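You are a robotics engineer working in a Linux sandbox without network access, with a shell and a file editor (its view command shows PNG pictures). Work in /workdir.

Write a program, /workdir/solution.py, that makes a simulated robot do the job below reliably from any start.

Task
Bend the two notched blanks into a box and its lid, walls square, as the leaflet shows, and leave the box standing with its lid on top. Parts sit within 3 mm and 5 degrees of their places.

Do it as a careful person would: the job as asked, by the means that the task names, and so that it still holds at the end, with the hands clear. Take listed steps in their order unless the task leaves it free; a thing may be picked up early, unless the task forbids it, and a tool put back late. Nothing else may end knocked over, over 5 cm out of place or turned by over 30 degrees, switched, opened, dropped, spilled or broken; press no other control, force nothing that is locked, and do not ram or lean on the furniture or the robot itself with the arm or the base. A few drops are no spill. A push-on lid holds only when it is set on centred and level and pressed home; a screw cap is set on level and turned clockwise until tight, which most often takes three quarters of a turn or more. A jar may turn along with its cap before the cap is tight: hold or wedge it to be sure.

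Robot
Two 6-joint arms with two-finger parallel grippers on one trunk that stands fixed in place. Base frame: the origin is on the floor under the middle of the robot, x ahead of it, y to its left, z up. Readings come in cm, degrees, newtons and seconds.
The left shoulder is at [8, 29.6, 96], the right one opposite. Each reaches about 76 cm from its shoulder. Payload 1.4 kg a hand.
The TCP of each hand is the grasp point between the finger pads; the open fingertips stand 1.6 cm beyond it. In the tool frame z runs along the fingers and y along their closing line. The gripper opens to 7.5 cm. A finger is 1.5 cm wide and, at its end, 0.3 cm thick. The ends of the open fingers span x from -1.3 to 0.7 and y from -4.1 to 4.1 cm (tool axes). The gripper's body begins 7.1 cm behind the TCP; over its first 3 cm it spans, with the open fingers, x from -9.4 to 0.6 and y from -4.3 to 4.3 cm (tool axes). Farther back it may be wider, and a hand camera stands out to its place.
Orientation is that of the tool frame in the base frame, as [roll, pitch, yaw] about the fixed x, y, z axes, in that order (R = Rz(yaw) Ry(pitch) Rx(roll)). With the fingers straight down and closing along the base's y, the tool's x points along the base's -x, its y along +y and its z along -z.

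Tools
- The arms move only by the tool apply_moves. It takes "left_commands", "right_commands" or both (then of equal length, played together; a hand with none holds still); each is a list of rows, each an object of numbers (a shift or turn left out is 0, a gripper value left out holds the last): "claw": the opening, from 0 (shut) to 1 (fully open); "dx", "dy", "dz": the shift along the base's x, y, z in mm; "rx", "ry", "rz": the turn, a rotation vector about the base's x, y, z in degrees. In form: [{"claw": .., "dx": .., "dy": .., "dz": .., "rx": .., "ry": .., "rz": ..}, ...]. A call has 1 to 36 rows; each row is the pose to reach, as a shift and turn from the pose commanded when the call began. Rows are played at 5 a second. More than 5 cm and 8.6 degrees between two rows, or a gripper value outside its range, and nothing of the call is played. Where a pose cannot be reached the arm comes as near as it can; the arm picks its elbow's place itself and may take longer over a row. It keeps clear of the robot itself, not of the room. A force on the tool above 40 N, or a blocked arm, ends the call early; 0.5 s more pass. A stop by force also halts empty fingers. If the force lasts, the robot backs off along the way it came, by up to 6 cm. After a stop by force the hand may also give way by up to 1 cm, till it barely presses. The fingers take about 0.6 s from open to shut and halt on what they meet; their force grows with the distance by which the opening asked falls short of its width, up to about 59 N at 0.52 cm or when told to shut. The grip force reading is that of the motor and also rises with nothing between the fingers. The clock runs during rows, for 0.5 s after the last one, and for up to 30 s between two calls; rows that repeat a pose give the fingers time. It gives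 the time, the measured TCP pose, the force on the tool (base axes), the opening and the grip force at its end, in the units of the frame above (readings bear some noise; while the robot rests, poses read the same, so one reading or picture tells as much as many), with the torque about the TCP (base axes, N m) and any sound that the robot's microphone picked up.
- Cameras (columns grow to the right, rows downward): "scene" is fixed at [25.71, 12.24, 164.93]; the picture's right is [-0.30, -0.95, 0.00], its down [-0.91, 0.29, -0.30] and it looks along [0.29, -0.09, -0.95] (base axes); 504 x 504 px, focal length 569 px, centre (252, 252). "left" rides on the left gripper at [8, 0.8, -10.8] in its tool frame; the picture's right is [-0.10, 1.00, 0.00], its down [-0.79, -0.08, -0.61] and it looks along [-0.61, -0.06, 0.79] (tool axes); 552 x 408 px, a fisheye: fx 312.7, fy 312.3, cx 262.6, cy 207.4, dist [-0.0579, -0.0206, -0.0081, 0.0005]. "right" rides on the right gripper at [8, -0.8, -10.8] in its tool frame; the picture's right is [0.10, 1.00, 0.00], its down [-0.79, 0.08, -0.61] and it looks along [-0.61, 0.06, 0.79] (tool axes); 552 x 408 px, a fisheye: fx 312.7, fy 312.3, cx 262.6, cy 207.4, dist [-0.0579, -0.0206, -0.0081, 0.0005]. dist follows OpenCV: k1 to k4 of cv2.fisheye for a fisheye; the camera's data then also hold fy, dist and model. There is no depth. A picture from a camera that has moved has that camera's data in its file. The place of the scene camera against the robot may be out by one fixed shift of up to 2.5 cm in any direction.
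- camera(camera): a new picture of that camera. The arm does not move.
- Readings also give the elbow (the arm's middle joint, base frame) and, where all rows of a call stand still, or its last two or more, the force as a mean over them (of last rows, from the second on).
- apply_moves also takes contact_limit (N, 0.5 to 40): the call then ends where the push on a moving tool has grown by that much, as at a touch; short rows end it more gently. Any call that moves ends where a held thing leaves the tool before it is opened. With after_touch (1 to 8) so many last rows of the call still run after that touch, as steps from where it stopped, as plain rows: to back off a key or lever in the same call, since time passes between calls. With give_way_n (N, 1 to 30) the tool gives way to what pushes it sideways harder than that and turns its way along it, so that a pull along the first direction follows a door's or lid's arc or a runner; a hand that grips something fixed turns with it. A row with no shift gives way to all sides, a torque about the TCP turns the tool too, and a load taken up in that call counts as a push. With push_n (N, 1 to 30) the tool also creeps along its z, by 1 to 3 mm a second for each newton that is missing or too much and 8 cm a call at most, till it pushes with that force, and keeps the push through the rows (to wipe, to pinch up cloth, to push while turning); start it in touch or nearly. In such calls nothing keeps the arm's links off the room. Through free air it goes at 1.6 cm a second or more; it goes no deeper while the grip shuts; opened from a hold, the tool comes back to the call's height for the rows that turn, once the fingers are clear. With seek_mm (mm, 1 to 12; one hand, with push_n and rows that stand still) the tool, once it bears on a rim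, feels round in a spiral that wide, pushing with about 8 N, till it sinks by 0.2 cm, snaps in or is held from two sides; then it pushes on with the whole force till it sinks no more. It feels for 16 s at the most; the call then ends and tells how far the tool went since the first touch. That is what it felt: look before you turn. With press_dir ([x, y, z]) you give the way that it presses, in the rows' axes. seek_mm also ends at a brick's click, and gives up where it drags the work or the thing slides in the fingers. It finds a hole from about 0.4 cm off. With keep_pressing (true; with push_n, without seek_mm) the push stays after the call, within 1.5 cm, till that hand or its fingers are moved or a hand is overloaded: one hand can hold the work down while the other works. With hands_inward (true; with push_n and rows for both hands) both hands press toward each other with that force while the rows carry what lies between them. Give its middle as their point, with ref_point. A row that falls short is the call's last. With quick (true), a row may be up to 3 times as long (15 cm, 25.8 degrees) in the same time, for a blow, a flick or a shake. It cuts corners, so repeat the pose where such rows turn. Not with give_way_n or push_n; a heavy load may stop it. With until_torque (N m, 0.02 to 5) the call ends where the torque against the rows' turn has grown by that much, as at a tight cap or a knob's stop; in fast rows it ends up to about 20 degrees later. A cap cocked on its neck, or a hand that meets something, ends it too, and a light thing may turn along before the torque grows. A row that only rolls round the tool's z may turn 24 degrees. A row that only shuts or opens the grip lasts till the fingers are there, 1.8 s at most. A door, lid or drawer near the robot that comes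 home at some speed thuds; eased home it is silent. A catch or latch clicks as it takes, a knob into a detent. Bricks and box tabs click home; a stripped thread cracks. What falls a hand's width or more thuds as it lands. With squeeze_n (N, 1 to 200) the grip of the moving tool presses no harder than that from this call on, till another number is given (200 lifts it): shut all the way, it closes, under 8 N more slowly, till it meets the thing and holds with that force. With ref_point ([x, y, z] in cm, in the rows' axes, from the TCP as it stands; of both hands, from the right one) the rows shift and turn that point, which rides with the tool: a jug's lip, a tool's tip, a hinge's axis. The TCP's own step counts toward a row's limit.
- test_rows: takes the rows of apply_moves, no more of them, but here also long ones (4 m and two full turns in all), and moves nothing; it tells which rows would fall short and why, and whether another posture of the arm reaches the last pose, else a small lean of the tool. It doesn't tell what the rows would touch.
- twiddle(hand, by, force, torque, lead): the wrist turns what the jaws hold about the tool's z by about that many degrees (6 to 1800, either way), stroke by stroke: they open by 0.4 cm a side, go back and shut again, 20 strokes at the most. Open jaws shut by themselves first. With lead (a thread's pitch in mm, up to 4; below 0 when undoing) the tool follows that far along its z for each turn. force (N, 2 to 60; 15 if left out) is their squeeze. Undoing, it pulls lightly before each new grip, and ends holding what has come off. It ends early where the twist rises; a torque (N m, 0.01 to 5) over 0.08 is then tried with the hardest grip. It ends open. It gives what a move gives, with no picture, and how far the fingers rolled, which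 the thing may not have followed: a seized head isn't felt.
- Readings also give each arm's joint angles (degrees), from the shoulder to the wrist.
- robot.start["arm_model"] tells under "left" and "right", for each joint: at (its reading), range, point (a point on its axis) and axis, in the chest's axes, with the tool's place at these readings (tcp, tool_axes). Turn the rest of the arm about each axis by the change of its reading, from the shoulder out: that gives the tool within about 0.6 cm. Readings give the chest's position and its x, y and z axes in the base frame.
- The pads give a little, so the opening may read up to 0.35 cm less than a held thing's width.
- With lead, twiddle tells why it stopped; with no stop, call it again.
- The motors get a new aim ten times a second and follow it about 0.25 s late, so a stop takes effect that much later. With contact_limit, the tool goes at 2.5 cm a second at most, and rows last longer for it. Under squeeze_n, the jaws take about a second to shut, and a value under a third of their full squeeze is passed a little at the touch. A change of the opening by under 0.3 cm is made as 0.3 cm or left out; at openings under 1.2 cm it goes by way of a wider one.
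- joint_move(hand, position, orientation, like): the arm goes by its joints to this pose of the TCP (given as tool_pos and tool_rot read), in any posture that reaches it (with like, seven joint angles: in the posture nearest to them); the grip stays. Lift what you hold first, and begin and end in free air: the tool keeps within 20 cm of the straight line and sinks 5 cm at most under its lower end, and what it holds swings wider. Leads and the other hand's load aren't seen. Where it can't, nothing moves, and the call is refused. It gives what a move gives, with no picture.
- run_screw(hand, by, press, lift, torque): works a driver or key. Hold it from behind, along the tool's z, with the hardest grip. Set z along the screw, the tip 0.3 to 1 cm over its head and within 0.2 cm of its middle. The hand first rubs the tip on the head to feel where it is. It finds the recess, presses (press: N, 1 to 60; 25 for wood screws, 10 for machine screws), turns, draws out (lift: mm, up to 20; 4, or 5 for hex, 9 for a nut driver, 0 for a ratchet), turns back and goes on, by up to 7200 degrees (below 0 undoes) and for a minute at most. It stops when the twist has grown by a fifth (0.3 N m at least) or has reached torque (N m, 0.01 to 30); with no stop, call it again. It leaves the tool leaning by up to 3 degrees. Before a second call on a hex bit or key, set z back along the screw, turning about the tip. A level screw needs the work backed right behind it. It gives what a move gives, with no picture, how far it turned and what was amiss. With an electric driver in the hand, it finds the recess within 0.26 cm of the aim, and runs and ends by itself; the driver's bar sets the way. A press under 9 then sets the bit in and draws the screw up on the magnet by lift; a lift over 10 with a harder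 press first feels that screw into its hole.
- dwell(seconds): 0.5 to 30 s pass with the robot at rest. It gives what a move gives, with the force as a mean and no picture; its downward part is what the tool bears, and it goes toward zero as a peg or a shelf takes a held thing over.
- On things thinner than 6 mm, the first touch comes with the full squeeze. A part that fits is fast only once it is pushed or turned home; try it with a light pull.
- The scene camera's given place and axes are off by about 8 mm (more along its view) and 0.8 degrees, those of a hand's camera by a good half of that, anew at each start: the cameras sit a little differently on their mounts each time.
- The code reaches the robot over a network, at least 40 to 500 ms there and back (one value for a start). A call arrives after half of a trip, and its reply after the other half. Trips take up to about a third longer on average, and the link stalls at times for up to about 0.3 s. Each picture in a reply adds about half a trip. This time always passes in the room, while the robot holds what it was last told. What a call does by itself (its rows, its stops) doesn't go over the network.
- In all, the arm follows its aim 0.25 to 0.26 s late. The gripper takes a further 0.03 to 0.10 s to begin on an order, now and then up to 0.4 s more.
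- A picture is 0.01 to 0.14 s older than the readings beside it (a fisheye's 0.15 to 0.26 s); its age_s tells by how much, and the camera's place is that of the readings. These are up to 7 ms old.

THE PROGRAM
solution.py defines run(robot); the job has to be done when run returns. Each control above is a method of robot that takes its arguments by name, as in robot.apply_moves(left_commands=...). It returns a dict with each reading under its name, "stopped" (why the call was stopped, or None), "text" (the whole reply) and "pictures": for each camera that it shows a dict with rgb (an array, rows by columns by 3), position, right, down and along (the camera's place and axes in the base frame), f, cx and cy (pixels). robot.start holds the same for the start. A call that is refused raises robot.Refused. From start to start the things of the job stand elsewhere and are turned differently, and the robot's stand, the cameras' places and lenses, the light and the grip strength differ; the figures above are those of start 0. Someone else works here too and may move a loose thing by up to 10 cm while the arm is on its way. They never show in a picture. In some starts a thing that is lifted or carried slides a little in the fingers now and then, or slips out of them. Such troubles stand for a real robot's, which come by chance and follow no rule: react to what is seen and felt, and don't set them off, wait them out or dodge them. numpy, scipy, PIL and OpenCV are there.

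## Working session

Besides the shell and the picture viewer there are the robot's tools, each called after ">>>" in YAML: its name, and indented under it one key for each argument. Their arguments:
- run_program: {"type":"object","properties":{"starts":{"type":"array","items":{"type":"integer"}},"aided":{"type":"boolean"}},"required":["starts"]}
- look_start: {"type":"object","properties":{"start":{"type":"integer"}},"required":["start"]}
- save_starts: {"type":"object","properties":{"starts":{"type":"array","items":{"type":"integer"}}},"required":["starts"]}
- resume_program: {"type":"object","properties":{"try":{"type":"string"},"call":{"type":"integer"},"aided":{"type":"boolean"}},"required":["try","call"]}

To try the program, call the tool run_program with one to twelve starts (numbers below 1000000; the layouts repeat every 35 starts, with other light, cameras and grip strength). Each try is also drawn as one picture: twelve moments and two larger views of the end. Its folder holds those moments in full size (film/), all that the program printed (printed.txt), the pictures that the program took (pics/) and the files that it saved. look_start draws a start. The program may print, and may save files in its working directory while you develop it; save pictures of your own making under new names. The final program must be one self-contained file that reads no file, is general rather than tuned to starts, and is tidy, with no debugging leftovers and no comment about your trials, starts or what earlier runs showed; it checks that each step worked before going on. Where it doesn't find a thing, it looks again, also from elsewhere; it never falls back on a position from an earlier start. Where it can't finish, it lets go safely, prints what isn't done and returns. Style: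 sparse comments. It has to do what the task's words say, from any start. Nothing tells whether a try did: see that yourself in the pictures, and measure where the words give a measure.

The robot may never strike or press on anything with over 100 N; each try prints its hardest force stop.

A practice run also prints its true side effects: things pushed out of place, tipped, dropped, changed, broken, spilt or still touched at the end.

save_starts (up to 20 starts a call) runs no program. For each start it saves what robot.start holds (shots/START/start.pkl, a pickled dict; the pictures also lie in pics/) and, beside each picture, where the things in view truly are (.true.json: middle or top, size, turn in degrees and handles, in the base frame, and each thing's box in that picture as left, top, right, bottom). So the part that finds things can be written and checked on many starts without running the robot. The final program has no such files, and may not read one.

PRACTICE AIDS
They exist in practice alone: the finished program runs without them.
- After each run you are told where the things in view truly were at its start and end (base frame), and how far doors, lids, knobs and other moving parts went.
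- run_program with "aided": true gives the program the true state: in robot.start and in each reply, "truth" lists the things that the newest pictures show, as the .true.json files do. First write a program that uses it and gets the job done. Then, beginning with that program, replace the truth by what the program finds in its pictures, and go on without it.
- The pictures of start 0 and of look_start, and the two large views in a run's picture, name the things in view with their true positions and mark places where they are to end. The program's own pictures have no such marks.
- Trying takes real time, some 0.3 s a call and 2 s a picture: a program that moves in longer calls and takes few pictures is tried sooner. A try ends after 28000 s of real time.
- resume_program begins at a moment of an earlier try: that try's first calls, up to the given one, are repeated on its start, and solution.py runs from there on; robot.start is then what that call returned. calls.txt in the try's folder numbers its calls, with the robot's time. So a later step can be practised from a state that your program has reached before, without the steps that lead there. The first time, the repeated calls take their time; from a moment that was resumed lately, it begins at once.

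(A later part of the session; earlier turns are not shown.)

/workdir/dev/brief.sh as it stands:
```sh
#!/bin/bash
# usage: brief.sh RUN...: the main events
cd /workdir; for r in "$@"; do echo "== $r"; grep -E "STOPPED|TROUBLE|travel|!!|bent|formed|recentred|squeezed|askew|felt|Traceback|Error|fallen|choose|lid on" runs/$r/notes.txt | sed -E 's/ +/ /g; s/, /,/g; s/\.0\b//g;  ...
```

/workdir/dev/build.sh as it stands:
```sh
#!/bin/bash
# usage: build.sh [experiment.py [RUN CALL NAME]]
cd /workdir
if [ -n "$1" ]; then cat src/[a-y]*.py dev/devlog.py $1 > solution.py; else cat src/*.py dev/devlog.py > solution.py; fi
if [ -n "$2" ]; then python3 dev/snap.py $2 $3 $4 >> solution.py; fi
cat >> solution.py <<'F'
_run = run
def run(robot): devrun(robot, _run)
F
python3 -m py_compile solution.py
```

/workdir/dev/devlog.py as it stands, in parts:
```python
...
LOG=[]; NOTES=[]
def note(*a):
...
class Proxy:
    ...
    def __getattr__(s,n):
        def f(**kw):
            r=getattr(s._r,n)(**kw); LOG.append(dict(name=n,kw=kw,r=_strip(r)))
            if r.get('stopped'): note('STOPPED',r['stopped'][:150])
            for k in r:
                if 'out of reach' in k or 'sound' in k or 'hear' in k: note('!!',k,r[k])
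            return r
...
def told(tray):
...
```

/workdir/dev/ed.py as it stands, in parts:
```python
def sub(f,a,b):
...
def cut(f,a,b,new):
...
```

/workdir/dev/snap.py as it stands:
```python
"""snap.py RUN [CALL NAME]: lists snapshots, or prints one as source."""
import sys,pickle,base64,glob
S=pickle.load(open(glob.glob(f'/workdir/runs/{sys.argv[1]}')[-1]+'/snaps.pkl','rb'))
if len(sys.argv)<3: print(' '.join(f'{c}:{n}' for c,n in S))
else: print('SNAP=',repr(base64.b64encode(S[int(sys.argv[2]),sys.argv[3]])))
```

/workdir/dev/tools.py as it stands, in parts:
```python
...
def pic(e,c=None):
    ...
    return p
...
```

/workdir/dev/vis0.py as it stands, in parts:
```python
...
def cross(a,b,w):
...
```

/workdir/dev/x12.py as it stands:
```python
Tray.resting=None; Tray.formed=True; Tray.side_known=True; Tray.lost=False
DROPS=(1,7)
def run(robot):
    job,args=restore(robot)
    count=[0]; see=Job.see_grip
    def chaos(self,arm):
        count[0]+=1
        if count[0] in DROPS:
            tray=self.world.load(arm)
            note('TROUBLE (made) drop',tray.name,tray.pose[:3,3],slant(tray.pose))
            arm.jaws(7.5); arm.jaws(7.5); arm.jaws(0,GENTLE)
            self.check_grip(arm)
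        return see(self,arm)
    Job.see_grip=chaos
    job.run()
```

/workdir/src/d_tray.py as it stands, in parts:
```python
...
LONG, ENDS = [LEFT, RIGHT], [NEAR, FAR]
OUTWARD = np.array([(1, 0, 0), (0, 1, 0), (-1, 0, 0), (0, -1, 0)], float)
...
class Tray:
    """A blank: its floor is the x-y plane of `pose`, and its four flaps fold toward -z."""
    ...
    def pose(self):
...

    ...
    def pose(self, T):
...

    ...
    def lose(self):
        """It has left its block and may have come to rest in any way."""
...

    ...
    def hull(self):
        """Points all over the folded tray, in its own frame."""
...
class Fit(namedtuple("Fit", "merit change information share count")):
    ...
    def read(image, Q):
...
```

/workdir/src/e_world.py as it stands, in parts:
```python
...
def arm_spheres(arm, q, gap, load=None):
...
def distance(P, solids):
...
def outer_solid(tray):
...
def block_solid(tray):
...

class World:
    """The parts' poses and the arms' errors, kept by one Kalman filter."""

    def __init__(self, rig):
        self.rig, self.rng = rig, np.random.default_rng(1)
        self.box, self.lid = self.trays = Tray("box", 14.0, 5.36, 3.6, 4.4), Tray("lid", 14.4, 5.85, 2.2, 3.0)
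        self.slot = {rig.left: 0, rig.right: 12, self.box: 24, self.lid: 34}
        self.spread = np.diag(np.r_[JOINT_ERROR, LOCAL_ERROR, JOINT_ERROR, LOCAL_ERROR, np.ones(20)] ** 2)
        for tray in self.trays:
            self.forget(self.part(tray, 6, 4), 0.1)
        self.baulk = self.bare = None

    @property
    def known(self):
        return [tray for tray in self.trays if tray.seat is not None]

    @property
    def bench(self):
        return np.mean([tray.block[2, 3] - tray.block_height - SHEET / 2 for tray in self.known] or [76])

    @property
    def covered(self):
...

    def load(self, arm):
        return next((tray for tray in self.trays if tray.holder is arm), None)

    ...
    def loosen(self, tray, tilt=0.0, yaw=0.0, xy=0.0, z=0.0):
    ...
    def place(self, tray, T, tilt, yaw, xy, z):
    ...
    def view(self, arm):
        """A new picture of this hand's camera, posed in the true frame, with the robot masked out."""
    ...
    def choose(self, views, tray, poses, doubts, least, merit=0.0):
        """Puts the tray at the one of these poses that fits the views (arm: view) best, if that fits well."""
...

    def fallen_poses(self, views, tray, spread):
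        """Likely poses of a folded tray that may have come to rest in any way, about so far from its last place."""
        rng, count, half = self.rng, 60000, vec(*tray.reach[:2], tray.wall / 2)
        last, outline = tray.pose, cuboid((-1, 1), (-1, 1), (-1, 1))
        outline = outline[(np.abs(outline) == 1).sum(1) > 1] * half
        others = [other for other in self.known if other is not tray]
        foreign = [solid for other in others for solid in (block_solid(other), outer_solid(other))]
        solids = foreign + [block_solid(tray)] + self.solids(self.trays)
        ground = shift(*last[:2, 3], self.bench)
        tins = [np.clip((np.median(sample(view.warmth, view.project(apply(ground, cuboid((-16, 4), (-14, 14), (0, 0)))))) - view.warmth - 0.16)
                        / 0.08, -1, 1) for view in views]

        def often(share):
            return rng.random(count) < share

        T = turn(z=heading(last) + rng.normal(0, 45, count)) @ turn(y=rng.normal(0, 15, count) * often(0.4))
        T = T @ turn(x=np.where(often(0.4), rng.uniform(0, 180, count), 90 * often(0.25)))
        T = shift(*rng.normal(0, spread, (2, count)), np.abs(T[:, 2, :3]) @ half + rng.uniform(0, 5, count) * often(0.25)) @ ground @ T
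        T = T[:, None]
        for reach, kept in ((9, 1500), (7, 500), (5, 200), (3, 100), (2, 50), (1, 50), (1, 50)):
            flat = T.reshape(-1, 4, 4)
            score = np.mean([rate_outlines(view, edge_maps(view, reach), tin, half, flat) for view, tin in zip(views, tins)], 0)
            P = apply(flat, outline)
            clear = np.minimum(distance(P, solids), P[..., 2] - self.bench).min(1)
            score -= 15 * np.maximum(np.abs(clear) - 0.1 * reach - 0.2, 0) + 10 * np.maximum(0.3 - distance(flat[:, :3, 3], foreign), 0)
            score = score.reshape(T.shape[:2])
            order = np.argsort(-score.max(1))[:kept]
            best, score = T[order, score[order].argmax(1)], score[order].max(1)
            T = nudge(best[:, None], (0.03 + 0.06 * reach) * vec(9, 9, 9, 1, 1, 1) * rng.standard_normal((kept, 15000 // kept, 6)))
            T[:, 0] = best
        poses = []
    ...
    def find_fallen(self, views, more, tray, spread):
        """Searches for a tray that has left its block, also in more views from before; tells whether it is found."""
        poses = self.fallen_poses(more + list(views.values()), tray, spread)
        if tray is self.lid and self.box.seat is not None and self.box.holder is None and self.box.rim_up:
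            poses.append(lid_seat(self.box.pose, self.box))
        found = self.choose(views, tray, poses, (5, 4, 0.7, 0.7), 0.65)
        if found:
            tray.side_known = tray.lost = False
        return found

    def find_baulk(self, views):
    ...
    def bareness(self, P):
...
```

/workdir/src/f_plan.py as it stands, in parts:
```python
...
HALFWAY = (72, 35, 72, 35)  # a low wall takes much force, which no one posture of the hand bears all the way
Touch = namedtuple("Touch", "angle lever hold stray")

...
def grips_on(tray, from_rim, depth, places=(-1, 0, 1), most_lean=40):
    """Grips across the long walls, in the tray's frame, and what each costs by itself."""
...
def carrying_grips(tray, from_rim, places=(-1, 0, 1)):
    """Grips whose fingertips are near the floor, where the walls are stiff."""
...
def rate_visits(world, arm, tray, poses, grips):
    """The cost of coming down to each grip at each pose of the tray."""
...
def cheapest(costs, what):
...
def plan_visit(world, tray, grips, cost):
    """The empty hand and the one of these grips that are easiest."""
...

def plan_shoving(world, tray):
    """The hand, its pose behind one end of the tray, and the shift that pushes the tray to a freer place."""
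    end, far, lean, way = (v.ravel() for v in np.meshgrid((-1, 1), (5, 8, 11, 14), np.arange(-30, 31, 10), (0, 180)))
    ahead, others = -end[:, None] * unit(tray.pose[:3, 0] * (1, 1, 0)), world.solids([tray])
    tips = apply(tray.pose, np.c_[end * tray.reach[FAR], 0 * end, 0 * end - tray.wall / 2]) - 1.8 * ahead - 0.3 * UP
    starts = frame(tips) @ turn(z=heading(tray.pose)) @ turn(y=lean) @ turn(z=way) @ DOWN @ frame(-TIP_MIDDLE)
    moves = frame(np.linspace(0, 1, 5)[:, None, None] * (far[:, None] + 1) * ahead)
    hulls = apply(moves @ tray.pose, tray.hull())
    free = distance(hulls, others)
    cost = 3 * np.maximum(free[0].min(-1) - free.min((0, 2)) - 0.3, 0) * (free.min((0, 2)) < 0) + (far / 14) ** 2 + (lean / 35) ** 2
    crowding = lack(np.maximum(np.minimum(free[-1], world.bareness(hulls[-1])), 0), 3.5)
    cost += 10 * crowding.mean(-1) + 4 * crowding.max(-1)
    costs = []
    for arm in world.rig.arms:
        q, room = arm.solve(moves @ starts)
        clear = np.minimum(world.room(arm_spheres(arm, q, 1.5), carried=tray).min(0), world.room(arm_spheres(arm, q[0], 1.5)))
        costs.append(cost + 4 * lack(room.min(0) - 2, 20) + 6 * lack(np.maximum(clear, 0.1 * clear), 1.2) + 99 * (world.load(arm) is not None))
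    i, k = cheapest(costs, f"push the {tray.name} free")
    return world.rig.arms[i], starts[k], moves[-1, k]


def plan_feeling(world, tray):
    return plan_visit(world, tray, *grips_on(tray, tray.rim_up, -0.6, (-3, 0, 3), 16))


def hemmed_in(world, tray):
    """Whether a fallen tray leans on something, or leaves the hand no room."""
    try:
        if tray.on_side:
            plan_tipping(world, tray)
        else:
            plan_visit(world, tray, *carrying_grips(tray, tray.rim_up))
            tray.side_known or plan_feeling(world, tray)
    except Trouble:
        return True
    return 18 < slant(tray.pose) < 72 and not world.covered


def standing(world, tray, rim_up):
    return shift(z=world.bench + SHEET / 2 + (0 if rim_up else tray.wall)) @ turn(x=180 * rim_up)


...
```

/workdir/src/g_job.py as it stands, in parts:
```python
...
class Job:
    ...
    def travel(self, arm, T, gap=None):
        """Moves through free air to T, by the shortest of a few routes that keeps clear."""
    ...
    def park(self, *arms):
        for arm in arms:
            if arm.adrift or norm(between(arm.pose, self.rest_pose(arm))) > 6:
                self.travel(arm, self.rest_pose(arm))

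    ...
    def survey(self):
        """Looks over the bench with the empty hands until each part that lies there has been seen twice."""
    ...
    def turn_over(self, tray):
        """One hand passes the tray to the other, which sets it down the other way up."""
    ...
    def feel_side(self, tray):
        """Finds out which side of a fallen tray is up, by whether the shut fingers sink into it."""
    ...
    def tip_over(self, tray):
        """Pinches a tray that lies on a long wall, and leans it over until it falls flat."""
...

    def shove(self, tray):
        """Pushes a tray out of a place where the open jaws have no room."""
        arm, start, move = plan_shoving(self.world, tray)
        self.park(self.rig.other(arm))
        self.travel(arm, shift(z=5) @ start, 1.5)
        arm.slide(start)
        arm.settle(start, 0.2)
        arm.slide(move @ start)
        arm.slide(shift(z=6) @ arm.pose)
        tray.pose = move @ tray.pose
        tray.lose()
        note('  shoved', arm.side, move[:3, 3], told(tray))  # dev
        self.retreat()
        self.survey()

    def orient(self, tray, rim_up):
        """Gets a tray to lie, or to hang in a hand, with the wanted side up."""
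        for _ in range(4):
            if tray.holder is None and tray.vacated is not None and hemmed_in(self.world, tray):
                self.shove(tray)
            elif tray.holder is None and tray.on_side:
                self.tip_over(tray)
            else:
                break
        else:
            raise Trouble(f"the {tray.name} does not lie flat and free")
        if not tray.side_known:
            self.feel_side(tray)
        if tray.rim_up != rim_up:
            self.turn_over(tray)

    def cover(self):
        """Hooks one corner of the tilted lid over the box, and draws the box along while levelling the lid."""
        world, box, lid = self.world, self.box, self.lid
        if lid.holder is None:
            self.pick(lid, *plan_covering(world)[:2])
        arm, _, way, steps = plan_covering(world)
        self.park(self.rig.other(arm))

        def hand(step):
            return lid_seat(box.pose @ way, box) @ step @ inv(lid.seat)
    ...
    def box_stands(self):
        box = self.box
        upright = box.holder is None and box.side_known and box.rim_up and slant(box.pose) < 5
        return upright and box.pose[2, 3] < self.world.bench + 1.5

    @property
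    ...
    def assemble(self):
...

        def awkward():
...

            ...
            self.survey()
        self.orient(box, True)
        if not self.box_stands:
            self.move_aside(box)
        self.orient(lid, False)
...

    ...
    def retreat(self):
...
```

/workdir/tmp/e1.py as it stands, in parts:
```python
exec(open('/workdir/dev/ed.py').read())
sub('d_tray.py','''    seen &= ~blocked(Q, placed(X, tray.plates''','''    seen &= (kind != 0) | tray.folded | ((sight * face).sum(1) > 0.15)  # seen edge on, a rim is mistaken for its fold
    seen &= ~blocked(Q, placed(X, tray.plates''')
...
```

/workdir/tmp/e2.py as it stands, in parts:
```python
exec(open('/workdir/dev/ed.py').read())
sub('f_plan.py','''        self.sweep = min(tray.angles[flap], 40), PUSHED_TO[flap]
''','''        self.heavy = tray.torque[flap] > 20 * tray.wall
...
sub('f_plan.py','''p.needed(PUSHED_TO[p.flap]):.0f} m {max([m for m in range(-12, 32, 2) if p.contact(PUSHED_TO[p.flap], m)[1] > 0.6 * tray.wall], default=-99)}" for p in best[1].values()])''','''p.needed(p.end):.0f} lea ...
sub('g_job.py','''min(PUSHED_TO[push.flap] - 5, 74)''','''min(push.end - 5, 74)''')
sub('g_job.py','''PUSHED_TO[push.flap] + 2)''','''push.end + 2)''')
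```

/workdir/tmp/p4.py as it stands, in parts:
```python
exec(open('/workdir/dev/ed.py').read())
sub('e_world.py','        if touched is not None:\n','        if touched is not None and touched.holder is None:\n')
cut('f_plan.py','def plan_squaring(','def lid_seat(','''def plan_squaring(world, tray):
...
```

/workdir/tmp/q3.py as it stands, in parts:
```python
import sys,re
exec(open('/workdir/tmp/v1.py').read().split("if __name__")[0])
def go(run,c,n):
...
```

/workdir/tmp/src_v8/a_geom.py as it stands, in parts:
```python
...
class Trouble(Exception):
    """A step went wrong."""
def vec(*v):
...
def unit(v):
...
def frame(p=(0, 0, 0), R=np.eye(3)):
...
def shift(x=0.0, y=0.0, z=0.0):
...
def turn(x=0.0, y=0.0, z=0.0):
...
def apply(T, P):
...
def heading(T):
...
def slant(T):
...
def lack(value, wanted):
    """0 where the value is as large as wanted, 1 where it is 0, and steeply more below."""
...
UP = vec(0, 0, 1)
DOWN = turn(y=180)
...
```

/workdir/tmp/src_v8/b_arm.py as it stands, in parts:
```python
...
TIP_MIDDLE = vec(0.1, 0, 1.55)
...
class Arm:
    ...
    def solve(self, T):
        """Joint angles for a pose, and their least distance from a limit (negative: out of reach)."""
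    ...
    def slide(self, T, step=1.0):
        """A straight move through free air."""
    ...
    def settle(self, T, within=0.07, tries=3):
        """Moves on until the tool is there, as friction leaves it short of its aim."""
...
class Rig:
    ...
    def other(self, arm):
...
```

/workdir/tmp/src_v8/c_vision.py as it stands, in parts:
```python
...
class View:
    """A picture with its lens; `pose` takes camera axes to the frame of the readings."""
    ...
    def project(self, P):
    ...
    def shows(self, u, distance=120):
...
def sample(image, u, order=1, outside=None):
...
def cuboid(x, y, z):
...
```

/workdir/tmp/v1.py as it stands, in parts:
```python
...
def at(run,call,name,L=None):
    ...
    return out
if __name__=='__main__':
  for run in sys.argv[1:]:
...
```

```bash
cd /workdir; cat dev/tools.py | head -70; python3 dev/snap.py 069_start4 | cut -c1-400 | head -5
```

```text
import sys, glob, pickle, os
sys.path[:0]=['/workdir/tmp','/workdir/dev']
from mont import mont
for f in sorted(glob.glob('/workdir/src/*.py')): exec(compile(open(f).read(),f,'exec'))
np.set_printoptions(precision=2, suppress=True, linewidth=170)
def note(*a): print(*a)
def keep(**k): pass
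def load(run):
    d=glob.glob(f'/workdir/runs/{run}')[-1]
    L=pickle.load(open(d+'/log.pkl','rb')); st={}; files=sorted(glob.glob(d+'/pics/*.png'),key=lambda f:int(f.split('/')[-1].split('_')[0])); k=0; byc={}
    for f in files: byc.setdefault(f.split('_')[-1][:-4],[]).append(f)
    for e in L:
        st={**st,**e['r']}; e['state']=st
        for c,p in e['r'].get('pictures',{}).items(): p['file']=byc[c].pop(0)
    return L
def pic(e,c=None):
    p=e['r']['pictures']; p=p[c] if c else list(p.values())[0]
    if 'rgb' not in p: p['rgb']=cv2.imread(p['file'])[...,::-1].copy()
    return p
def toolpose(st,h): return frame(st[h+'_tool_pos'],Rotation.from_euler('xyz',st[h+'_tool_rot'],degrees=True).as_matrix())
def bgr(p,g=.75): return (255*(p['rgb'][...,::-1]/255.)**g).astype('u1').copy()
def draw(im,view,tray,T,angles,others=(),col=(0,0,255),k=1):
    for u in visible_edges(view,tray,T,angles,others)[2]: cv2.circle(im,tuple(np.round((u+.5)*k-.5).astype(int)),0 if k<2 else 1,col,-1)
BOX=lambda:Tray('box',14,5.4,3.6,4.4); LID=lambda:Tray('lid',14.4,5.8,2.2,3.0)
LAY=[((47.7,13.7,18),(46.8,-4.9,2)),((45.3,11.1,1),(51.1,-10,30)),((36.3,7.1,14),(37.3,-13,-11)),((44.8,20.7,-18),(45.1,-.2,-38)),((49.8,15.5,7),(48.3,2.9,2)),((48,10.5,-5),(52.3,-5.2,10)),((41.8,8,-15),(47.5,-4.6,-12)),((51.9,5.7,-17),(47.5,-13.7,2)),((47.1,12,-14),(47.8,-7.7,-14)),((48,22,26),(51.9,-1.2,12)),((53.5,1.7,23),(45.7,-14.2,0)),((41.5,-.4,-16),(42.9,-14.8,26)),((43.8,10.4,11),(45,-3,-10)),((43.6,16.8,3),(44.7,3.5,-37)),((47.8,14.6,-32),(45.9,-8.8,33)),((41.4,18.3,-36),(40.8,2.2,-3)),((44.5,.6,18),(44.5,-16,24)),((36.4,9.2,-21),(32.1,-11.8,-38)),((41.4,14.6,-21),(47.5,-.8,-19)),((43.5,17,-20),(42.6,-4.5,26)),
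 ((51,24,-35),(53,0,30)),((52,23,35),(52,-17,35))]
def fake(lay,gap=2.5):
    class R: Refused=KeyError; start=pickle.load(open('/workdir/shots/14/start.pkl','rb'))
    job=Job(R); w=job.world
    for t,p in zip(w.trays,lay): t.pose=shift(p[0],p[1],76+t.block_height)@turn(z=p[2]); pass
    w.baulk=shift(max(t.pose[0,3]+11 for t in w.trays)+gap,0,76)
    for a in job.rig.arms: a.mount=a.given_mount=inv(a.reading)@View(R.start['pictures'][a.side]).pose
    return job
BAULK=[(63.0,2.5),(62.2,2.0),(51.5,1.5),(62.0,0.0),(66.4,-0.5),(69.4,0.0),(57.9,2.5),(68.4,-2.0),(65.8,-1.5),(62.2,0.0),(69.2,-1.0),(59.6,-0.5),(57.0,3.5),(62.5,0.5),(64,2.0),(58.2,-2.0),(63.2,3.0),(50,0.0),(58.7,-2.5),(56.6,-0.5),(66,0),(64,0)]
def layout(k):
    job=fake(LAY[k]); job.world.baulk=shift(BAULK[k][0],0,76)@turn(z=BAULK[k][1]); return job
def sheet(run,idx,cols=3,k=1,crop=None,scale=1,out='/workdir/tmp/m.png'):
    L=load(run) if isinstance(run,str) else run; ims=[]
    for i in idx:
        p=pic(L[i]); v=View(p); im=cv2.resize(bgr(p),None,fx=k,fy=k,interpolation=cv2.INTER_CUBIC)
        for K in L[i].get('keep',[]):
            v.pose=K['cam']; h=cv2.imdecode(K['hidden'],0); v.clear_to=h if h.max()>1 else 255-255*h; t=BOX() if K['name']=='box' else LID()
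            draw(im,v,t,nudge(K['T'],K['x']),K['angles']+K['x'][6:],K['others'],k=k)
        if crop: im=im[crop[0]*k:crop[1]*k,crop[2]*k:crop[3]*k]
        ims.append(im)
    mont(ims,cols,out,scale,[str(i) for i in idx])
class Done(BaseException): pass
class Replay:
    """Feeds a logged run's replies back; raises Done after call `upto`."""
    class Refused(Exception): pass
    def __init__(s,run,upto=10**9):
        s.L=load(run) if isinstance(run,str) else run; s.i=0; s.upto=upto; s.start=s.L[0]['r']
    def __getattr__(s,n):
        def f(**kw):
            s.i+=1
            if s.i>s.upto or s.i>=len(s.L): raise Done
            e=s.L[s.i]; assert e['name']==n,(s.i,e['name'],n)
            if e['r'].get('pictures'): pic(e)
            return e['r']
        return f
def replay(run,upto):
    """Runs that run's own solution.py up to a call; gives its globals and the frames' locals."""
    G={}; exec(compile(open(glob.glob(f'/workdir/runs/{run}')[-1]+'/solution.py').read(),'sol','exec'),G)
    try: G['_run'](G['Proxy'](Replay(run,upto)))
    except BaseException as e:
        tb=e.__traceback__; F={}
        while tb: F[tb.tb_frame.f_code.co_name]=tb.tb_frame.f_locals; tb=tb.tb_next
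        if not isinstance(e,Done): print('ended by',repr(e))
        return G,F
0:work 0:survey 8:assemble 8:orient 8:turn_over 8:pick 35:work 35:survey 47:assemble 47:orient 55:survey 69:work 69:survey 77:assemble 77:pick 93:set_down 105:survey 117:orient 130:turn_over 130:pick 165:set_down 174:work 174:survey 190:assemble 190:orient 207:orient 219:turn_over 219:pick 250:set_down 263:pick 270:work 270:survey 282:assemble 282:orient 289:survey 308:survey 327:survey 347:survey
```

```bash
cd /workdir; python3 - <<'E'
exec(open('/workdir/dev/ed.py').read())
cut('f_plan.py','def plan_shoving','def standing','''def plan_shoving(world, tray):
    """How to push a tray from behind, or drag it from within, to where it can be gripped:
    the hand, its opening, its first and last pose, and the tray's shift."""
    (x, y), others, plans, costs = tray.reach[:2], world.solids([tray]), [], []
    kinds = [(flap, -x - 1.8, 1, 1.5) for flap in ENDS]  # the way, the fingertips' start along it, their free run and opening
    if tray.side_known and tray.rim_up:
        kinds += [(flap, x - 2.8, 2, 1.5) for flap in ENDS] + [(flap, 0, y - 0.7, 7) for flap in LONG]
    far, lean, roll = vec(1, 2, 3.5, 5, 8, 11, 14, 17), np.arange(-30, 31, 10).repeat(2), np.tile((0, 180), 7)
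    grips, grip_cost = carrying_grips(tray, tray.rim_up)
    for flap, begin, run, gap in kinds:
        ahead = unit(tray.pose[:3, :3] @ OUTWARD[flap] * (1, 1, 0))
        facing = frame(apply(tray.pose, begin * OUTWARD[flap] - tray.wall / 2 * UP), np.c_[ahead, np.cross(UP, ahead), UP])
        starts = facing @ turn(y=lean) @ turn(z=roll) @ DOWN @ frame(-TIP_MIDDLE)
        moves = frame(far[:, None] * ahead)
        hulls = apply(moves @ tray.pose, tray.hull())
        free, at_first = distance(hulls, others), min(distance(apply(tray.pose, tray.hull()), others).min(), 0)
        crowding = lack(np.maximum(np.minimum(free, world.bareness(hulls)), 0), 3.5)
        goals = moves @ shift(*apply(tray.pose, -tray.wall / 2 * UP)[:2]) @ turn(z=heading(tray.pose)) @ standing(world, tray, tray.rim_up)
        gripping = np.min([grip_cost + rate_visits(world, arm, tray, goals, grips) for arm in world.rig.arms], (0, 2))
        cost = 12 * np.maximum.accumulate(np.maximum(at_first - free.min(1) - 0.5, 0)) + (far / 14) ** 2 + np.minimum(gripping / 2, 18)
        cost += 4 * crowding.mean(1) + 8 * crowding.max(1) * (slant(tray.pose) > LEANING) + 30 * (world.bareness(hulls) < 0.3).mean(1)
        for arm in world.rig.arms:
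            hands = frame(np.r_[0, far + run][:, None, None] * ahead) @ starts
            q, room = arm.solve(hands)
            clear = np.minimum(world.room(arm_spheres(arm, q, gap), carried=tray), world.room(arm_spheres(arm, q[0], gap)))
            moving = np.maximum.accumulate(4 * lack(room - 2, 20) + 4 * lack(np.maximum(clear, 0.2 * clear), 1.2))[1:]
            total = cost[:, None] + moving + (lean / 35) ** 2 + 99 * (world.load(arm) is not None)
            j, k = np.unravel_index(total.argmin(), total.shape)
            plans.append((arm, gap, starts[k], hands[j + 1, k], moves[j]))
            costs.append(total[j, k])
            note('    shove?', flap, float(begin), arm.side, float(far[j]), int(lean[k]), float(cost[j]), float(gripping[j]), float(total[j, k]))  # dev
    return plans[cheapest(costs, f"push the {tray.name} free")[0]]


def plan_feeling(world, tray):
    return plan_visit(world, tray, *grips_on(tray, tray.rim_up, -0.6, (-3, 0, 3), 24))


def plan_gripping(world, tray):
    return plan_visit(world, tray, *carrying_grips(tray, tray.rim_up))


def can(plan, world, tray):
    with suppress(Trouble):
        return bool(plan(world, tray))
    return False


''')
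sub('f_plan.py','''Touch = namedtuple''','''LEANING = 18  # degrees from which a fallen tray leans on something
Touch = namedtuple''')
cut('g_job.py','    def shove(self','    def cover(self','''    def shove(self, tray):
        """Pushes a tray out of a place where the open jaws have no room."""
        arm, gap, start, end, move = plan_shoving(self.world, tray)
        self.park(self.rig.other(arm))
        self.travel(arm, shift(z=5) @ start, gap)
        arm.slide(start)
        arm.settle(start, 0.2)
        arm.slide(end)
        arm.settle(end, 0.2)
        arm.slide(shift(z=6) @ arm.pose)
        tray.pose = move @ tray.pose
        self.world.loosen(tray, yaw=8, xy=1)
        if not self.world.on_bench(tray):
            tray.lose()
        note('  shoved', arm.side, move[:3, 3], told(tray))  # dev
        self.retreat()
        self.survey()

    def free(self, tray):
        """Gets a fallen tray to lie flat where it can be gripped, with its side known."""
        world = self.world
        for _ in range(5):
            flat = slant(tray.pose) < LEANING or world.covered
            if flat and not tray.side_known and can(plan_feeling, world, tray):
                self.feel_side(tray)
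            if flat and tray.side_known and can(plan_gripping, world, tray):
                return
            if slant(tray.pose) > 90 - LEANING and can(plan_tipping, world, tray):
                self.tip_over(tray)
            else:
                self.shove(tray)
        raise Trouble(f"the {tray.name} does not lie flat and free")

    def orient(self, tray, rim_up):
        """Gets a tray to lie, or to hang in a hand, with the wanted side up."""
        if tray.holder is None and tray.vacated is not None:
            self.free(tray)
        if tray.rim_up != rim_up:
            self.turn_over(tray)

''')
sub('g_job.py','''        self.orient(box, True)
        if not self.box_stands:
''','''        if awkward():
            self.orient(box, True)
        if not self.box_stands:
''')
sub('g_job.py','''        upright = box.holder is None and box.side_known and box.rim_up and slant(box.pose) < 5
        return upright and box.pose[2, 3] < self.world.bench + 1.5
''','''        return box.holder is None and box.side_known and box.rim_up and self.world.on_bench(box)
''')
sub('e_world.py','''    def load(self, arm):''','''    def on_bench(self, tray):
        return slant(tray.pose) < 6 and apply(tray.pose, tray.hull())[:, 2].min() < self.bench + 1.2

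    def load(self, arm):''')
cut('d_tray.py','''    @property
    def on_side''','''    @property
    def block(''','')
sub('e_world.py','''        others = [other for other in self.known if other is not tray]
        foreign = [solid for other in others for solid in (block_solid(other), outer_solid(other))]
        solids = foreign + [block_solid(tray)] + self.solids(self.trays)
''','''        solids = self.foreign(tray) + [block_solid(tray)] + self.solids(self.trays)
''')
sub('e_world.py''',''' + 10 * np.maximum(0.3 - distance(flat[:, :3, 3], foreign), 0)
''',''' + 40 * self.overlap(tray, flat @ shift(z=half[2]))
''')
sub('e_world.py','''    def fallen_poses(self''','''    def foreign(self, tray):
        return [solid for other in self.known if other is not tray for solid in (block_solid(other), outer_solid(other))]

    def overlap(self, tray, T):
        """The share of the tray's core that would lie in the other tray or its block."""
        core = 0.6 * tray.hull()[::3] - 0.2 * tray.wall * UP
        return (distance(apply(T, core), self.foreign(tray)) < 0).mean(-1)

    def fallen_poses(self''')
sub('e_world.py','''        found = self.choose(views, tray, poses, (5, 4, 0.7, 0.7), 0.65)
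        if found:
            tray.side_known = tray.lost = False
        return found
''','''        last = tray.pose
        if not self.choose(views, tray, poses, (5, 4, 0.7, 0.7), 0.65):
            return False
        tray.side_known, tray.lost = False, self.overlap(tray, tray.pose) > 0.15 and not (tray is self.lid and self.covered)
        if tray.lost:
            tray.pose = last
        return not tray.lost
''')
E
grep -n "on_side\|hemmed" src/*.py; grep -n "def cuboid" -A4 src/a_geom.py
cat > tmp/f1.py <<'E'
exec(open('/workdir/tmp/v1.py').read().split("if __name__")[0])
import time
Tray.lost=False
L=load('069_start4')
job,args,R=at('069_start4',47,'orient',L); w=job.world; b=job.box
print(b.pose[:3,3],b.rim_up,can(plan_feeling,w,b),can(plan_gripping,w,b))
for known in (False,True):
    b.side_known=known; NOTES.clear(); t=time.time()
    try: print(plan_shoving(w,b)[4][:3,3])
    except Trouble as e: print(e)
    print('\n'.join(NOTES),time.time()-t)
for call in (55,105):
    job,args,R=at('069_start4',call,'survey',L); NOTES.clear(); t=time.time()
    if call==105: job.box.lose()
    try: job.survey()
    except BaseException as e: print(repr(e)[:80])
    print('\n'.join(n[:110] for n in NOTES if 'lid' not in n)[:1500],job.box.pose[:3,3],time.time()-t)
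E
python3 tmp/f1.py
```

```text
[55.36  8.15 75.78] True True False
[ 2.    0.11 -0.  ]
[0]     shove? 2 -8.80 left 17.00 30 11.08 0.48 171.17
[0]     shove? 2 -8.80 right 17.00 20 11.08 0.48 224.97
[0]     shove? 0 -8.80 left 2.00 -30 9.13 4.31 11.25
[0]     shove? 0 -8.80 right 2.00 -30 9.13 4.31 11.64
[0]   cheapest push the box free 11.25 0.06866192817687988
[ 2.    0.11 -0.  ]
[0]     shove? 2 -8.80 left 17.00 30 11.08 0.48 171.17
[0]     shove? 2 -8.80 right 17.00 20 11.08 0.48 224.97
[0]     shove? 0 -8.80 left 2.00 -30 9.13 4.31 11.25
[0]     shove? 0 -8.80 right 2.00 -30 9.13 4.31 11.64
[0]     shove? 2 4.20 left 17.00 10 11.08 0.48 11.40
[0]     shove? 2 4.20 right 17.00 30 11.08 0.48 18.80
[0]     shove? 0 4.20 left 1.00 -30 20.17 34.41 36.84
[0]     shove? 0 4.20 right 2.00 -20 9.13 4.31 219.57
[0]     shove? 1 0.00 left 1.00 -10 19.04 74.98 25.65
[0]     shove? 1 0.00 right 17.00 30 13.21 0.80 181.05
[0]     shove? 3 0.00 left 1.00 20 18.71 76.37 22.58
[0]     shove? 3 0.00 right 1.00 -30 18.71 76.37 198.45
[0]   cheapest push the box free 11.25 0.19138264656066895
[0]   fallen? 7.73 [60.3  8.5 77.7] 4 4
[0]   choose [42. 41.]
[0]   see l box 0 0 chi 0 [0.0, 0.0, 0.0, 0.0, 0.0, 0.0] [90, 88, 89, 89]
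[0]   see r box 91 52 chi 2 [-1.4, 4.4, -1.7, -0.3, -0.6, -0.1] [90, 88, 89, 89]
[0]   see l box 0 0 chi 0 [0.0, 0.0, 0.0, 0.0, 0.0, 0.0] [90, 88, 89, 89]
[0]   see r box 100 48 chi 4 [-0.9, 0.6, -1.0, 0.5, -0.2, -0.4] [90, 88, 89, 89] [60.35  8.08 79.16] 8.27895712852478
AssertionError((121, 'apply_moves', 'camera'))
[0]   fallen? 11.26 [60.3  8.1 77.6] 2 2
[0]   fallen? 9.88 [52.2 15.7 78.2] 12 3
[0]   choose [ 40.  37. 186. 114.]
[0]   see l box 66 165 chi 3 [0.9, -4.4, 1.8, -0.3, 0.2, 0.9] [91, 88, 89, 88]
[0]   see r box 56 136 chi 8 [-1.3, 0.4, -0.6, -0.0, -0.2, -0.7] [91, 88, 89, 88]
[0]   see l box 54 88 chi 33 [0.5, 1.6, -0.7, -0.7, -0.0, -1.0] [91, 88, 89, 88]
[0]   see r box 55 103 chi 16 [-1.7, 0.2, -0.8, 0.3, -0.5, -1.1] [91, 88, 89, 89]
[0]   fallen? 9.08 [43.4 18.6 81.1] 79 27
[0]   fallen? 8.73 [44.7 19.4 80.8] 83 27
[0]   fallen? 8.10 [52.2 15.6 78.1] 12 2
[0]   fallen? 7.44 [45.5 17.8 81.5] 88 33
[0]   choose [  0.   0.   0.  55. 200. 136.]
[0]   see l box 97 77 chi 1 [-0.7, 1.7, -1.4, 0.1, 0.2, -0.6] [90, 89, 89, 88]
[0]   see r box 58 72 chi 2 [-1.6, -0.7, 0.1, 0.3, -0.1, 0.2] [90, 88, 89, 88] [52.47 15.53 79.48] 18.530463695526123
```

```bash
cd /workdir; cat > tmp/f2.py <<'E'
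exec(open('/workdir/tmp/v1.py').read().split("if __name__")[0])
Tray.lost=False; Tray.resting=None; Tray.formed=True; Tray.side_known=True
for run in sys.argv[1:]:
    L=load(run); S=list(pickle.load(open(f'/workdir/runs/{run}/snaps.pkl','rb')))
    c=[c for c,n in S if n=='survey'][-1]
    job,_,R=at(run,c,'survey',L); w=job.world; out=[]
    for e in L[c:c+10]:
        for K in e.get('keep',[])[:1]:
            v=View(pic(e)); v.pose=K['cam']; v.clear_to=cv2.imdecode(K['hidden'],0)
            ground=shift(*job.box.pose[:2,3],w.bench)
            u0=v.project(apply(ground, cuboid((-16, 4), (-14, 14), (0, 0))))
            base=np.median(sample(v.warmth,u0)); row=[]
            for T in (job.box.block,job.lid.block,job.lid.pose):
                u=v.project(apply(T,cuboid((-5,5),(-1.5,1.5),(0,0)))); ok=v.shows(u,20)
                row.append(round(100*float(base-np.median(sample(v.warmth,u)[ok]))) if ok.sum()>10 else None)
            out.append(row)
    print(run,out)
E
python3 tmp/f2.py 050_start12 050_start5 050_start17 044_start5 044_start4 044_start10 044_start18 044_start17 037_start8 037_start9 037_start3 037_start6 2>&1 | cut -c1-150
```

```text
050_start12 [[-1, -1, 0], [22, -5, 3]]
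050_start5 [[-1, -1, 1], [9, -30, -1]]
050_start17 [[-1, None, 0], [-2, -23, -2]]
044_start5 [[-1, 0, -1], [9, -29, -1]]
044_start4 [[-1, -1, 0], [31, 24, -3]]
044_start10 [[-3, 1, -1], [-28, -29, -1]]
044_start18 [[-1, -13, 0], [20, -4, 10]]
044_start17 [[-1, None, 0], [-2, -22, -2]]
037_start8 [[12, -1, 0], [32, -7, -5]]
037_start9 [[-1, -2, 0], [-1, -26, -3]]
037_start3 [[25, -1, 2], [16, 0, -22]]
037_start6 [[-1, 0, 0], [23, -3, 0]]
```

```bash
cd /workdir; python3 - <<'E'
s=open('tmp/f2.py').read()
s=s.replace("for e in L[c:c+10]:\n        for K in e.get('keep',[])[:1]:","for i in range(c+1,min(c+10,len(L))):\n        for K in {K['side']:K for K in L[i].get('keep',[])}.values():\n            e=next(e for e in L[i::-1] if K['side'] in e['r'].get('pictures',{}))")
open('tmp/f2.py','w').write(s)
E
python3 tmp/f2.py 050_start12 050_start5 050_start17 044_start5 044_start4 044_start10 044_start18 044_start17 037_start8 037_start9 037_start3 037_start6 2>&1 | cut -c1-150
```

```text
050_start12 [[8, 8, 25], [15, 11, 27], [10, 10, 24], [14, 10, 27]]
050_start5 [[9, 9, 25], [12, 9, 29], [10, 10, 26], [12, 9, 29]]
050_start17 [[10, None, 28], [13, 12, 31], [10, 10, 26], [12, 9, 28]]
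044_start5 [[7, -2, 23], [11, 2, 28], [9, -1, 24], [10, -3, 27]]
044_start4 [[9, 10, 33], [14, 10, None], [9, 10, 33], [14, 11, 23]]
044_start10 [[10, 10, 26], [9, 9, 29], [9, 10, 25], [None, 10, 30]]
044_start18 [[10, 9, 17], [14, 10, 25], [12, 11, 25], [15, 11, 26]]
044_start17 [[11, None, 30], [9, 8, 27], [7, 9, 25], [13, 11, 30]]
037_start8 [[9, 8, 17], [12, 9, 23], [3, 4, 14], [14, 11, 25]]
037_start9 [[6, 5, 24], [14, 9, 28], [10, 10, 24], [15, 10, 28]]
037_start3 [[12, 10, 25], [15, 11, 26], [11, 10, 24], [16, 11, 27]]
037_start6 [[9, 9, 19], [13, 10, 26], [10, 10, 23], [14, 10, 28]]
```

```bash
cd /workdir; python3 - <<'E'
exec(open('/workdir/dev/ed.py').read())
cut('e_world.py','    def foreign(self','        def often','''    def tinness(self, view, near):
        """From -1 to 1, how much bluer than the bench each pixel is."""
        ground = apply(shift(*near[:2, 3], self.bench), cuboid((-16, 4), (-14, 14), (0, 0)))
        return np.clip((np.median(sample(view.warmth, view.project(ground))) - view.warmth - 0.16) / 0.08, -1, 1)

    def filled(self, views, tray):
        """The solids that this tray cannot be in: the other tray and block, and its own block if that shows bare."""
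        tops = [view.project(apply(tray.block, cuboid((-5, 5), (-1.5, 1.5), (0, 0)))) for view in views]
        bare = sum(sample(self.tinness(view, tray.block), u) @ view.shows(u, 20) for view, u in zip(views, tops)) < 0
        return [solid for other in self.known if other is not tray for solid in (block_solid(other), outer_solid(other))] + [block_solid(tray)] * int(bare)

    def fallen_poses(self, views, tray, spread, filled):
        """Likely poses of a folded tray that may have come to rest in any way, about so far from its last place."""
        rng, count, half = self.rng, 60000, vec(*tray.reach[:2], tray.wall / 2)
        last, outline = tray.pose, cuboid((-1, 1), (-1, 1), (-1, 1))
        outline = outline[(np.abs(outline) == 1).sum(1) > 1] * half
        solids, ground = filled + [block_solid(tray)] + self.solids(self.trays), shift(*last[:2, 3], self.bench)
        tins = [self.tinness(view, last) for view in views]

''')
sub('e_world.py','40 * self.overlap(tray, flat @ shift(z=half[2]))','40 * overlap(tray, flat @ shift(z=half[2]), filled)')
sub('e_world.py','''        poses = self.fallen_poses(more + list(views.values()), tray, spread)
''','''        filled = self.filled(more + list(views.values()), tray)
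        poses = self.fallen_poses(more + list(views.values()), tray, spread, filled)
''')
sub('e_world.py','self.overlap(tray, tray.pose) > 0.15','overlap(tray, tray.pose, filled) > 0.15')
sub('e_world.py','''class World:''','''def overlap(tray, T, solids):
    """The share of the tray's core that would lie within these solids."""
    return (distance(apply(T, 0.6 * tray.hull()[::3] - 0.2 * tray.wall * UP), solids) < 0).mean(-1)


class World:''')
sub('g_job.py','''            for arm in arms:
                inward = 0 if len(arms) == 2 else 12
                self.travel(arm, shift(x, 4''','''            x += max([np.clip(tray.pose[0, 3] - 48, 0, 10) for tray in seen if tray.vacated is not None and seen[tray] < 2], default=0)
            for arm in arms:
                inward = 0 if len(arms) == 2 else 12
                self.travel(arm, shift(x, 4''')
E
python3 tmp/f1.py | tail -22
```

```text
[0]     shove? 2 4.20 left 17.00 10 11.08 0.48 11.40
[0]     shove? 2 4.20 right 17.00 30 11.08 0.48 18.80
[0]     shove? 0 4.20 left 1.00 -30 20.17 34.41 36.84
[0]     shove? 0 4.20 right 2.00 -20 9.13 4.31 219.57
[0]     shove? 1 0.00 left 1.00 -10 19.04 74.98 25.65
[0]     shove? 1 0.00 right 17.00 30 13.21 0.80 181.05
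[0]     shove? 3 0.00 left 1.00 20 18.71 76.37 22.58
[0]     shove? 3 0.00 right 1.00 -30 18.71 76.37 198.45
[0]   cheapest push the box free 11.25 0.21070480346679688
[0]   fallen? 9.03 [59.   8.5 77.7] 4 4
[0]   choose [59. 57.]
[0]   see l box 0 0 chi 0 [0.0, 0.0, 0.0, 0.0, 0.0, 0.0] [90, 88, 89, 89]
[0]   see r box 100 59 chi 0 [-0.1, 0.5, -0.3, -0.0, 0.0, -0.4] [90, 88, 89, 89]
[0]   see l box 0 0 chi 0 [0.0, 0.0, 0.0, 0.0, 0.0, 0.0] [90, 88, 89, 89]
[0]   see r box 90 46 chi 3 [-0.8, 0.4, -0.6, 0.4, -0.2, -0.3] [90, 88, 89, 89] [59.03  8.69 79.38] 9.133223056793213
[0]   fallen? 11.23 [60.1  8.1 77.6] 3 2
[0]   fallen? 9.42 [59.1  8.5 78.1] 0 7
[0]   choose [40. 38. 36. 40.]
[0]   see l box 0 0 chi 0 [0.0, 0.0, 0.0, 0.0, 0.0, 0.0] [91, 89, 89, 88]
[0]   see r box 91 52 chi 6 [-5.8, -0.7, 6.1, 0.9, -0.4, -0.5] [91, 89, 89, 89]
[0]   see l box 0 0 chi 0 [0.0, 0.0, 0.0, 0.0, 0.0, 0.0] [91, 89, 89, 89]
[0]   see r box 100 44 chi 7 [1.2, 0.7, 1.3, -0.6, 0.4, -0.1] [91, 89, 89, 89] [60.02  8.39 76.07] 9.570925951004028
```

```bash
cd /workdir; python3 - <<'E'
s=open('dev/devlog.py').read()
s=s.replace("            r=getattr(s._r,n)(**kw);","            if len(LOG)>globals().get('CAP',1400): raise RuntimeError('cap')\n            r=getattr(s._r,n)(**kw);")
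open('dev/devlog.py','w').write(s)
E
sed -i 's/^DROPS=.*/DROPS=(1,); CAP=260/' dev/x12.py; dev/build.sh dev/x12.py 044_start4 424 assemble
```

```text
(no output)
```

>>> resume_program:
  try: "044_start4"
  call: 424
  aided: true

```text
start 4: the program ran to its end; ended at 1352 s after 246 calls; force stops 0; side effects: none; picture: runs/070_start4/film.png
truly, at the start (base frame, cm): 
truly, at the end (base frame, cm): wide box blank middle [58.8, 10.8, 77.6], turned 53.0 degrees; narrow lid blank middle [48.4, 1.1, 79.0], turned 9.0 degrees; square steel offcut middle [46.6, -49.7, 76.2], turned 174.0 degrees; square steel offcut middle [46.3, -52.2, 76.1], turned 104.0 degrees; square steel offcut middle [49.8, -51.1, 76.2], turned 148.0 degrees; square steel offcut middle [46.5, -55.4, 76.3], turned 118.0 degrees; square steel offcut middle [52.9, -49.0, 76.3], turned 160.0 degrees; square steel offcut middle [51.5, -53.5, 76.0], turned 111.0 degrees; box forming block middle [51.1, 16.0, 78.2], turned 13.0 degrees; square steel offcut middle [45.5, -59.6, 76.1], turned 143.0 degrees; square steel offcut middle [54.7, -50.8, 76.2], turned 137.0 degrees; square steel offcut middle [49.8, -59.1, 76.3], turned 154.0 degrees; square steel offcut middle [52.8, -56.7, 76.3], turned 178.0 degrees; square steel offcut middle [54.7, -57.1, 76.1], turned 129.0 degrees; square steel offcut middle [45.8, -65.8, 76.0], turned 142.0 degrees; small tapping hammer middle [53.6, -22.6, 76.9], turned -170.0 degrees
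truly, parts that move: first long lid flap turns from 0 (shut) to 90 (open) degrees: 90.8 at the start, 90.8 to 90.8 on the way, 90.8 at the end; second long lid flap turns from 0 (shut) to 90 (open) degrees: 88.9 at the start, 88.9 to 88.9 on the way, 88.9 at the end; second end lid flap turns from 0 (shut) to 90 (open) degrees: 92.1 at the start, 92.1 to 92.1 on the way, 92.1 at the end; first long box flap turns from 0 (shut) to 90 (open) degrees: 92.8 at the start, 92.5 to 92.8 on the way, 92.5 at the end; second end box flap turns from 0 (shut) to 90 (open) degrees: 90.4 at the start, 90.3 to 90.4 on the way, 90.4 at the end; second long box flap turns from 0 (shut) to 90 (open) degrees: 88.9 at the start, 88.9 to 88.9 on the way, 88.9 at the end; first end lid flap turns from 0 (shut) to 90 (open) degrees: 90 at the start, 90 to 90 on the way, 90 at the end; first end box flap turns from 0 (shut) to 90 (open) degrees: 90.9 at the start, 90.9 to 90.9 on the way, 90.9 at the end
Looking again: the box slipped in the left hand.
Looking again: the box does not lie flat and free.
Looking again: no clear way to push the box free.
Looking again: no clear way to push the box free.
Looking again: no clear way to push the box free.
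Looking again: no clear way to push the box free.
Looking again: no clear way to push the box free.
Looking again: no clear way to push the box free.
Looking again: no clear way to push the box free.
Looking again: no clear way to push the box free.
Not done: the lid is not seen to be on the standing box
```

```bash
cd /workdir; r=$(ls runs | tail -1); W=170 dev/brief.sh $r | grep -v "fallen" | head -30; grep -E "shoved" runs/$r/notes.txt | cut -c1-120| head -8
```

```text
== 070_start4
[8] lid on? -5.1 0.2 [- 88.9 92.1 90.8] [48.4 1.2 79.2] 9 178 [48.4 1.1 77.5]
[28] TROUBLE (made) drop box [52.3 15.5 85.9] 0.1
[33] TROUBLE the box slipped in the left hand [- 88.9 90.4 92.5] [55.9 7.2 78.4] 51 20 [51.1 16 78.2] | [90 88.9 92.1 90.8] [48.4 1.1 79] 9 180 [48.4 1.1 77.5]
[43] choose [147. 129. 149. 129.]
[47] lid on? -6.3 0.3 [- 88.9 92.1 90.8] [48.4 1.1 79] 9 180 [48.4 1.1 77.5]
[63] choose [267. 243.]
[82] choose [264. 230.]
[102] choose [272. 235.]
[120] choose [247. 279.]
[139] choose [280. 234.]
[143] TROUBLE the box does not lie flat and free [90.9 88.9 90.4 92.5] [58.1 9.9 77.7] 52 14 [51.1 16 78.2] | [- 88.9 92.1 90.8] [48.4 1.1 79] 9 180 [48.4 1.1 77.5]
[153] lid on? -5.8 0.3 [- 88.9 92.1 90.8] [48.4 1.1 79] 9 180 [48.4 1.1 77.5]
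[170] choose [286. 228.]
[174] TROUBLE no clear way to push the box free [90.9 88.9 90.4 92.5] [58.8 10.8 77.6] 53 13 [51.1 16 78.2] | [- 88.9 92.1 90.8] [48.4 1.1 79] 9 180 [48.4 1.1 77.5]
[184] lid on? -5.7 0.3 [- 88.9 92.1 90.8] [48.4 1.1 79] 9 180 [48.4 1.1 77.5]
[184] TROUBLE no clear way to push the box free [90.9 88.9 - 92.5] [58.8 10.8 77.6] 53 13 [51.1 16 78.2] | [- 88.9 92.1 90.8] [48.4 1.1 79] 9 180 [48.4 1.1 77.5]
[194] lid on? -5.7 0.2 [- 88.9 92.1 90.8] [48.4 1.1 79] 9 180 [48.4 1.1 77.5]
[194] TROUBLE no clear way to push the box free [90.9 88.9 - 92.5] [58.8 10.8 77.6] 53 13 [51.1 16 78.2] | [- 88.9 92.1 90.8] [48.4 1.1 79] 9 180 [48.4 1.1 77.5]
[204] lid on? -5.7 0.2 [- 88.9 92.1 90.8] [48.4 1.1 79] 9 180 [48.4 1.1 77.5]
[204] TROUBLE no clear way to push the box free [90.9 88.9 - 92.5] [58.8 10.8 77.6] 53 13 [51.1 16 78.2] | [- 88.9 92.1 90.8] [48.4 1.1 79] 9 180 [48.4 1.1 77.5]
[214] lid on? -5.7 0.2 [- 88.9 92.1 90.8] [48.4 1.1 79] 9 180 [48.4 1.1 77.5]
[214] TROUBLE no clear way to push the box free [90.9 88.9 - 92.5] [58.8 10.8 77.6] 53 13 [51.1 16 78.2] | [- 88.9 92.1 90.8] [48.4 1.1 79] 9 180 [48.4 1.1 77.5]
[224] lid on? -5.7 0.2 [- 88.9 92.1 90.8] [48.4 1.1 79] 9 180 [48.4 1.1 77.5]
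[224] TROUBLE no clear way to push the box free [90.9 88.9 - 92.5] [58.8 10.8 77.6] 53 13 [51.1 16 78.2] | [- 88.9 92.1 90.8] [48.4 1.1 79] 9 180 [48.4 1.1 77.5]
[234] lid on? -5.7 0.2 [- 88.9 92.1 90.8] [48.4 1.1 79] 9 180 [48.4 1.1 77.5]
[234] TROUBLE no clear way to push the box free [90.9 88.9 - 92.5] [58.8 10.8 77.6] 53 13 [51.1 16 78.2] | [- 88.9 92.1 90.8] [48.4 1.1 79] 9 180 [48.4 1.1 77.5]
[244] lid on? -5.7 0.2 [- 88.9 92.1 90.8] [48.4 1.1 79] 9 180 [48.4 1.1 77.5]
[244] TROUBLE no clear way to push the box free [90.9 88.9 - 92.5] [58.8 10.8 77.6] 53 13 [51.1 16 78.2] | [- 88.9 92.1 90.8] [48.4 1.1 79] 9 180 [48.4 1.1 77.5]
[54]   shoved right [ 0.59  0.8  -0.  ] [90.9 88.9 90.4 92.5] [56.5 7.8 78.2] 52.0 18 [51.1 16.0 78.2]
[73]   shoved right [ 0.64  0.77 -0.  ] [90.9 88.9 90.4 92.5] [56.8 8.2 78.1] 52.0 17 [51.1 16.0 78.2]
[93]   shoved right [ 0.63  0.78 -0.  ] [90.9 88.9 90.4 92.5] [57.2 8.8 77.9] 52.0 16 [51.1 16.0 78.2]
[111]   shoved right [ 0.63  0.78 -0.  ] [90.9 88.9 90.4 92.5] [57.6 9.3 77.8] 52.0 15 [51.1 16.0 78.2]
[130]   shoved right [ 0.63  0.78 -0.  ] [90.9 88.9 90.4 92.5] [58.1 9.9 77.7] 52.0 14 [51.1 16.0 78.2]
[161]   shoved right [ 0.61  0.79 -0.  ] [90.9 - - 92.5] [58.8 10.8 77.6] 53.0 13 [51.1 16.0 78.2]
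```

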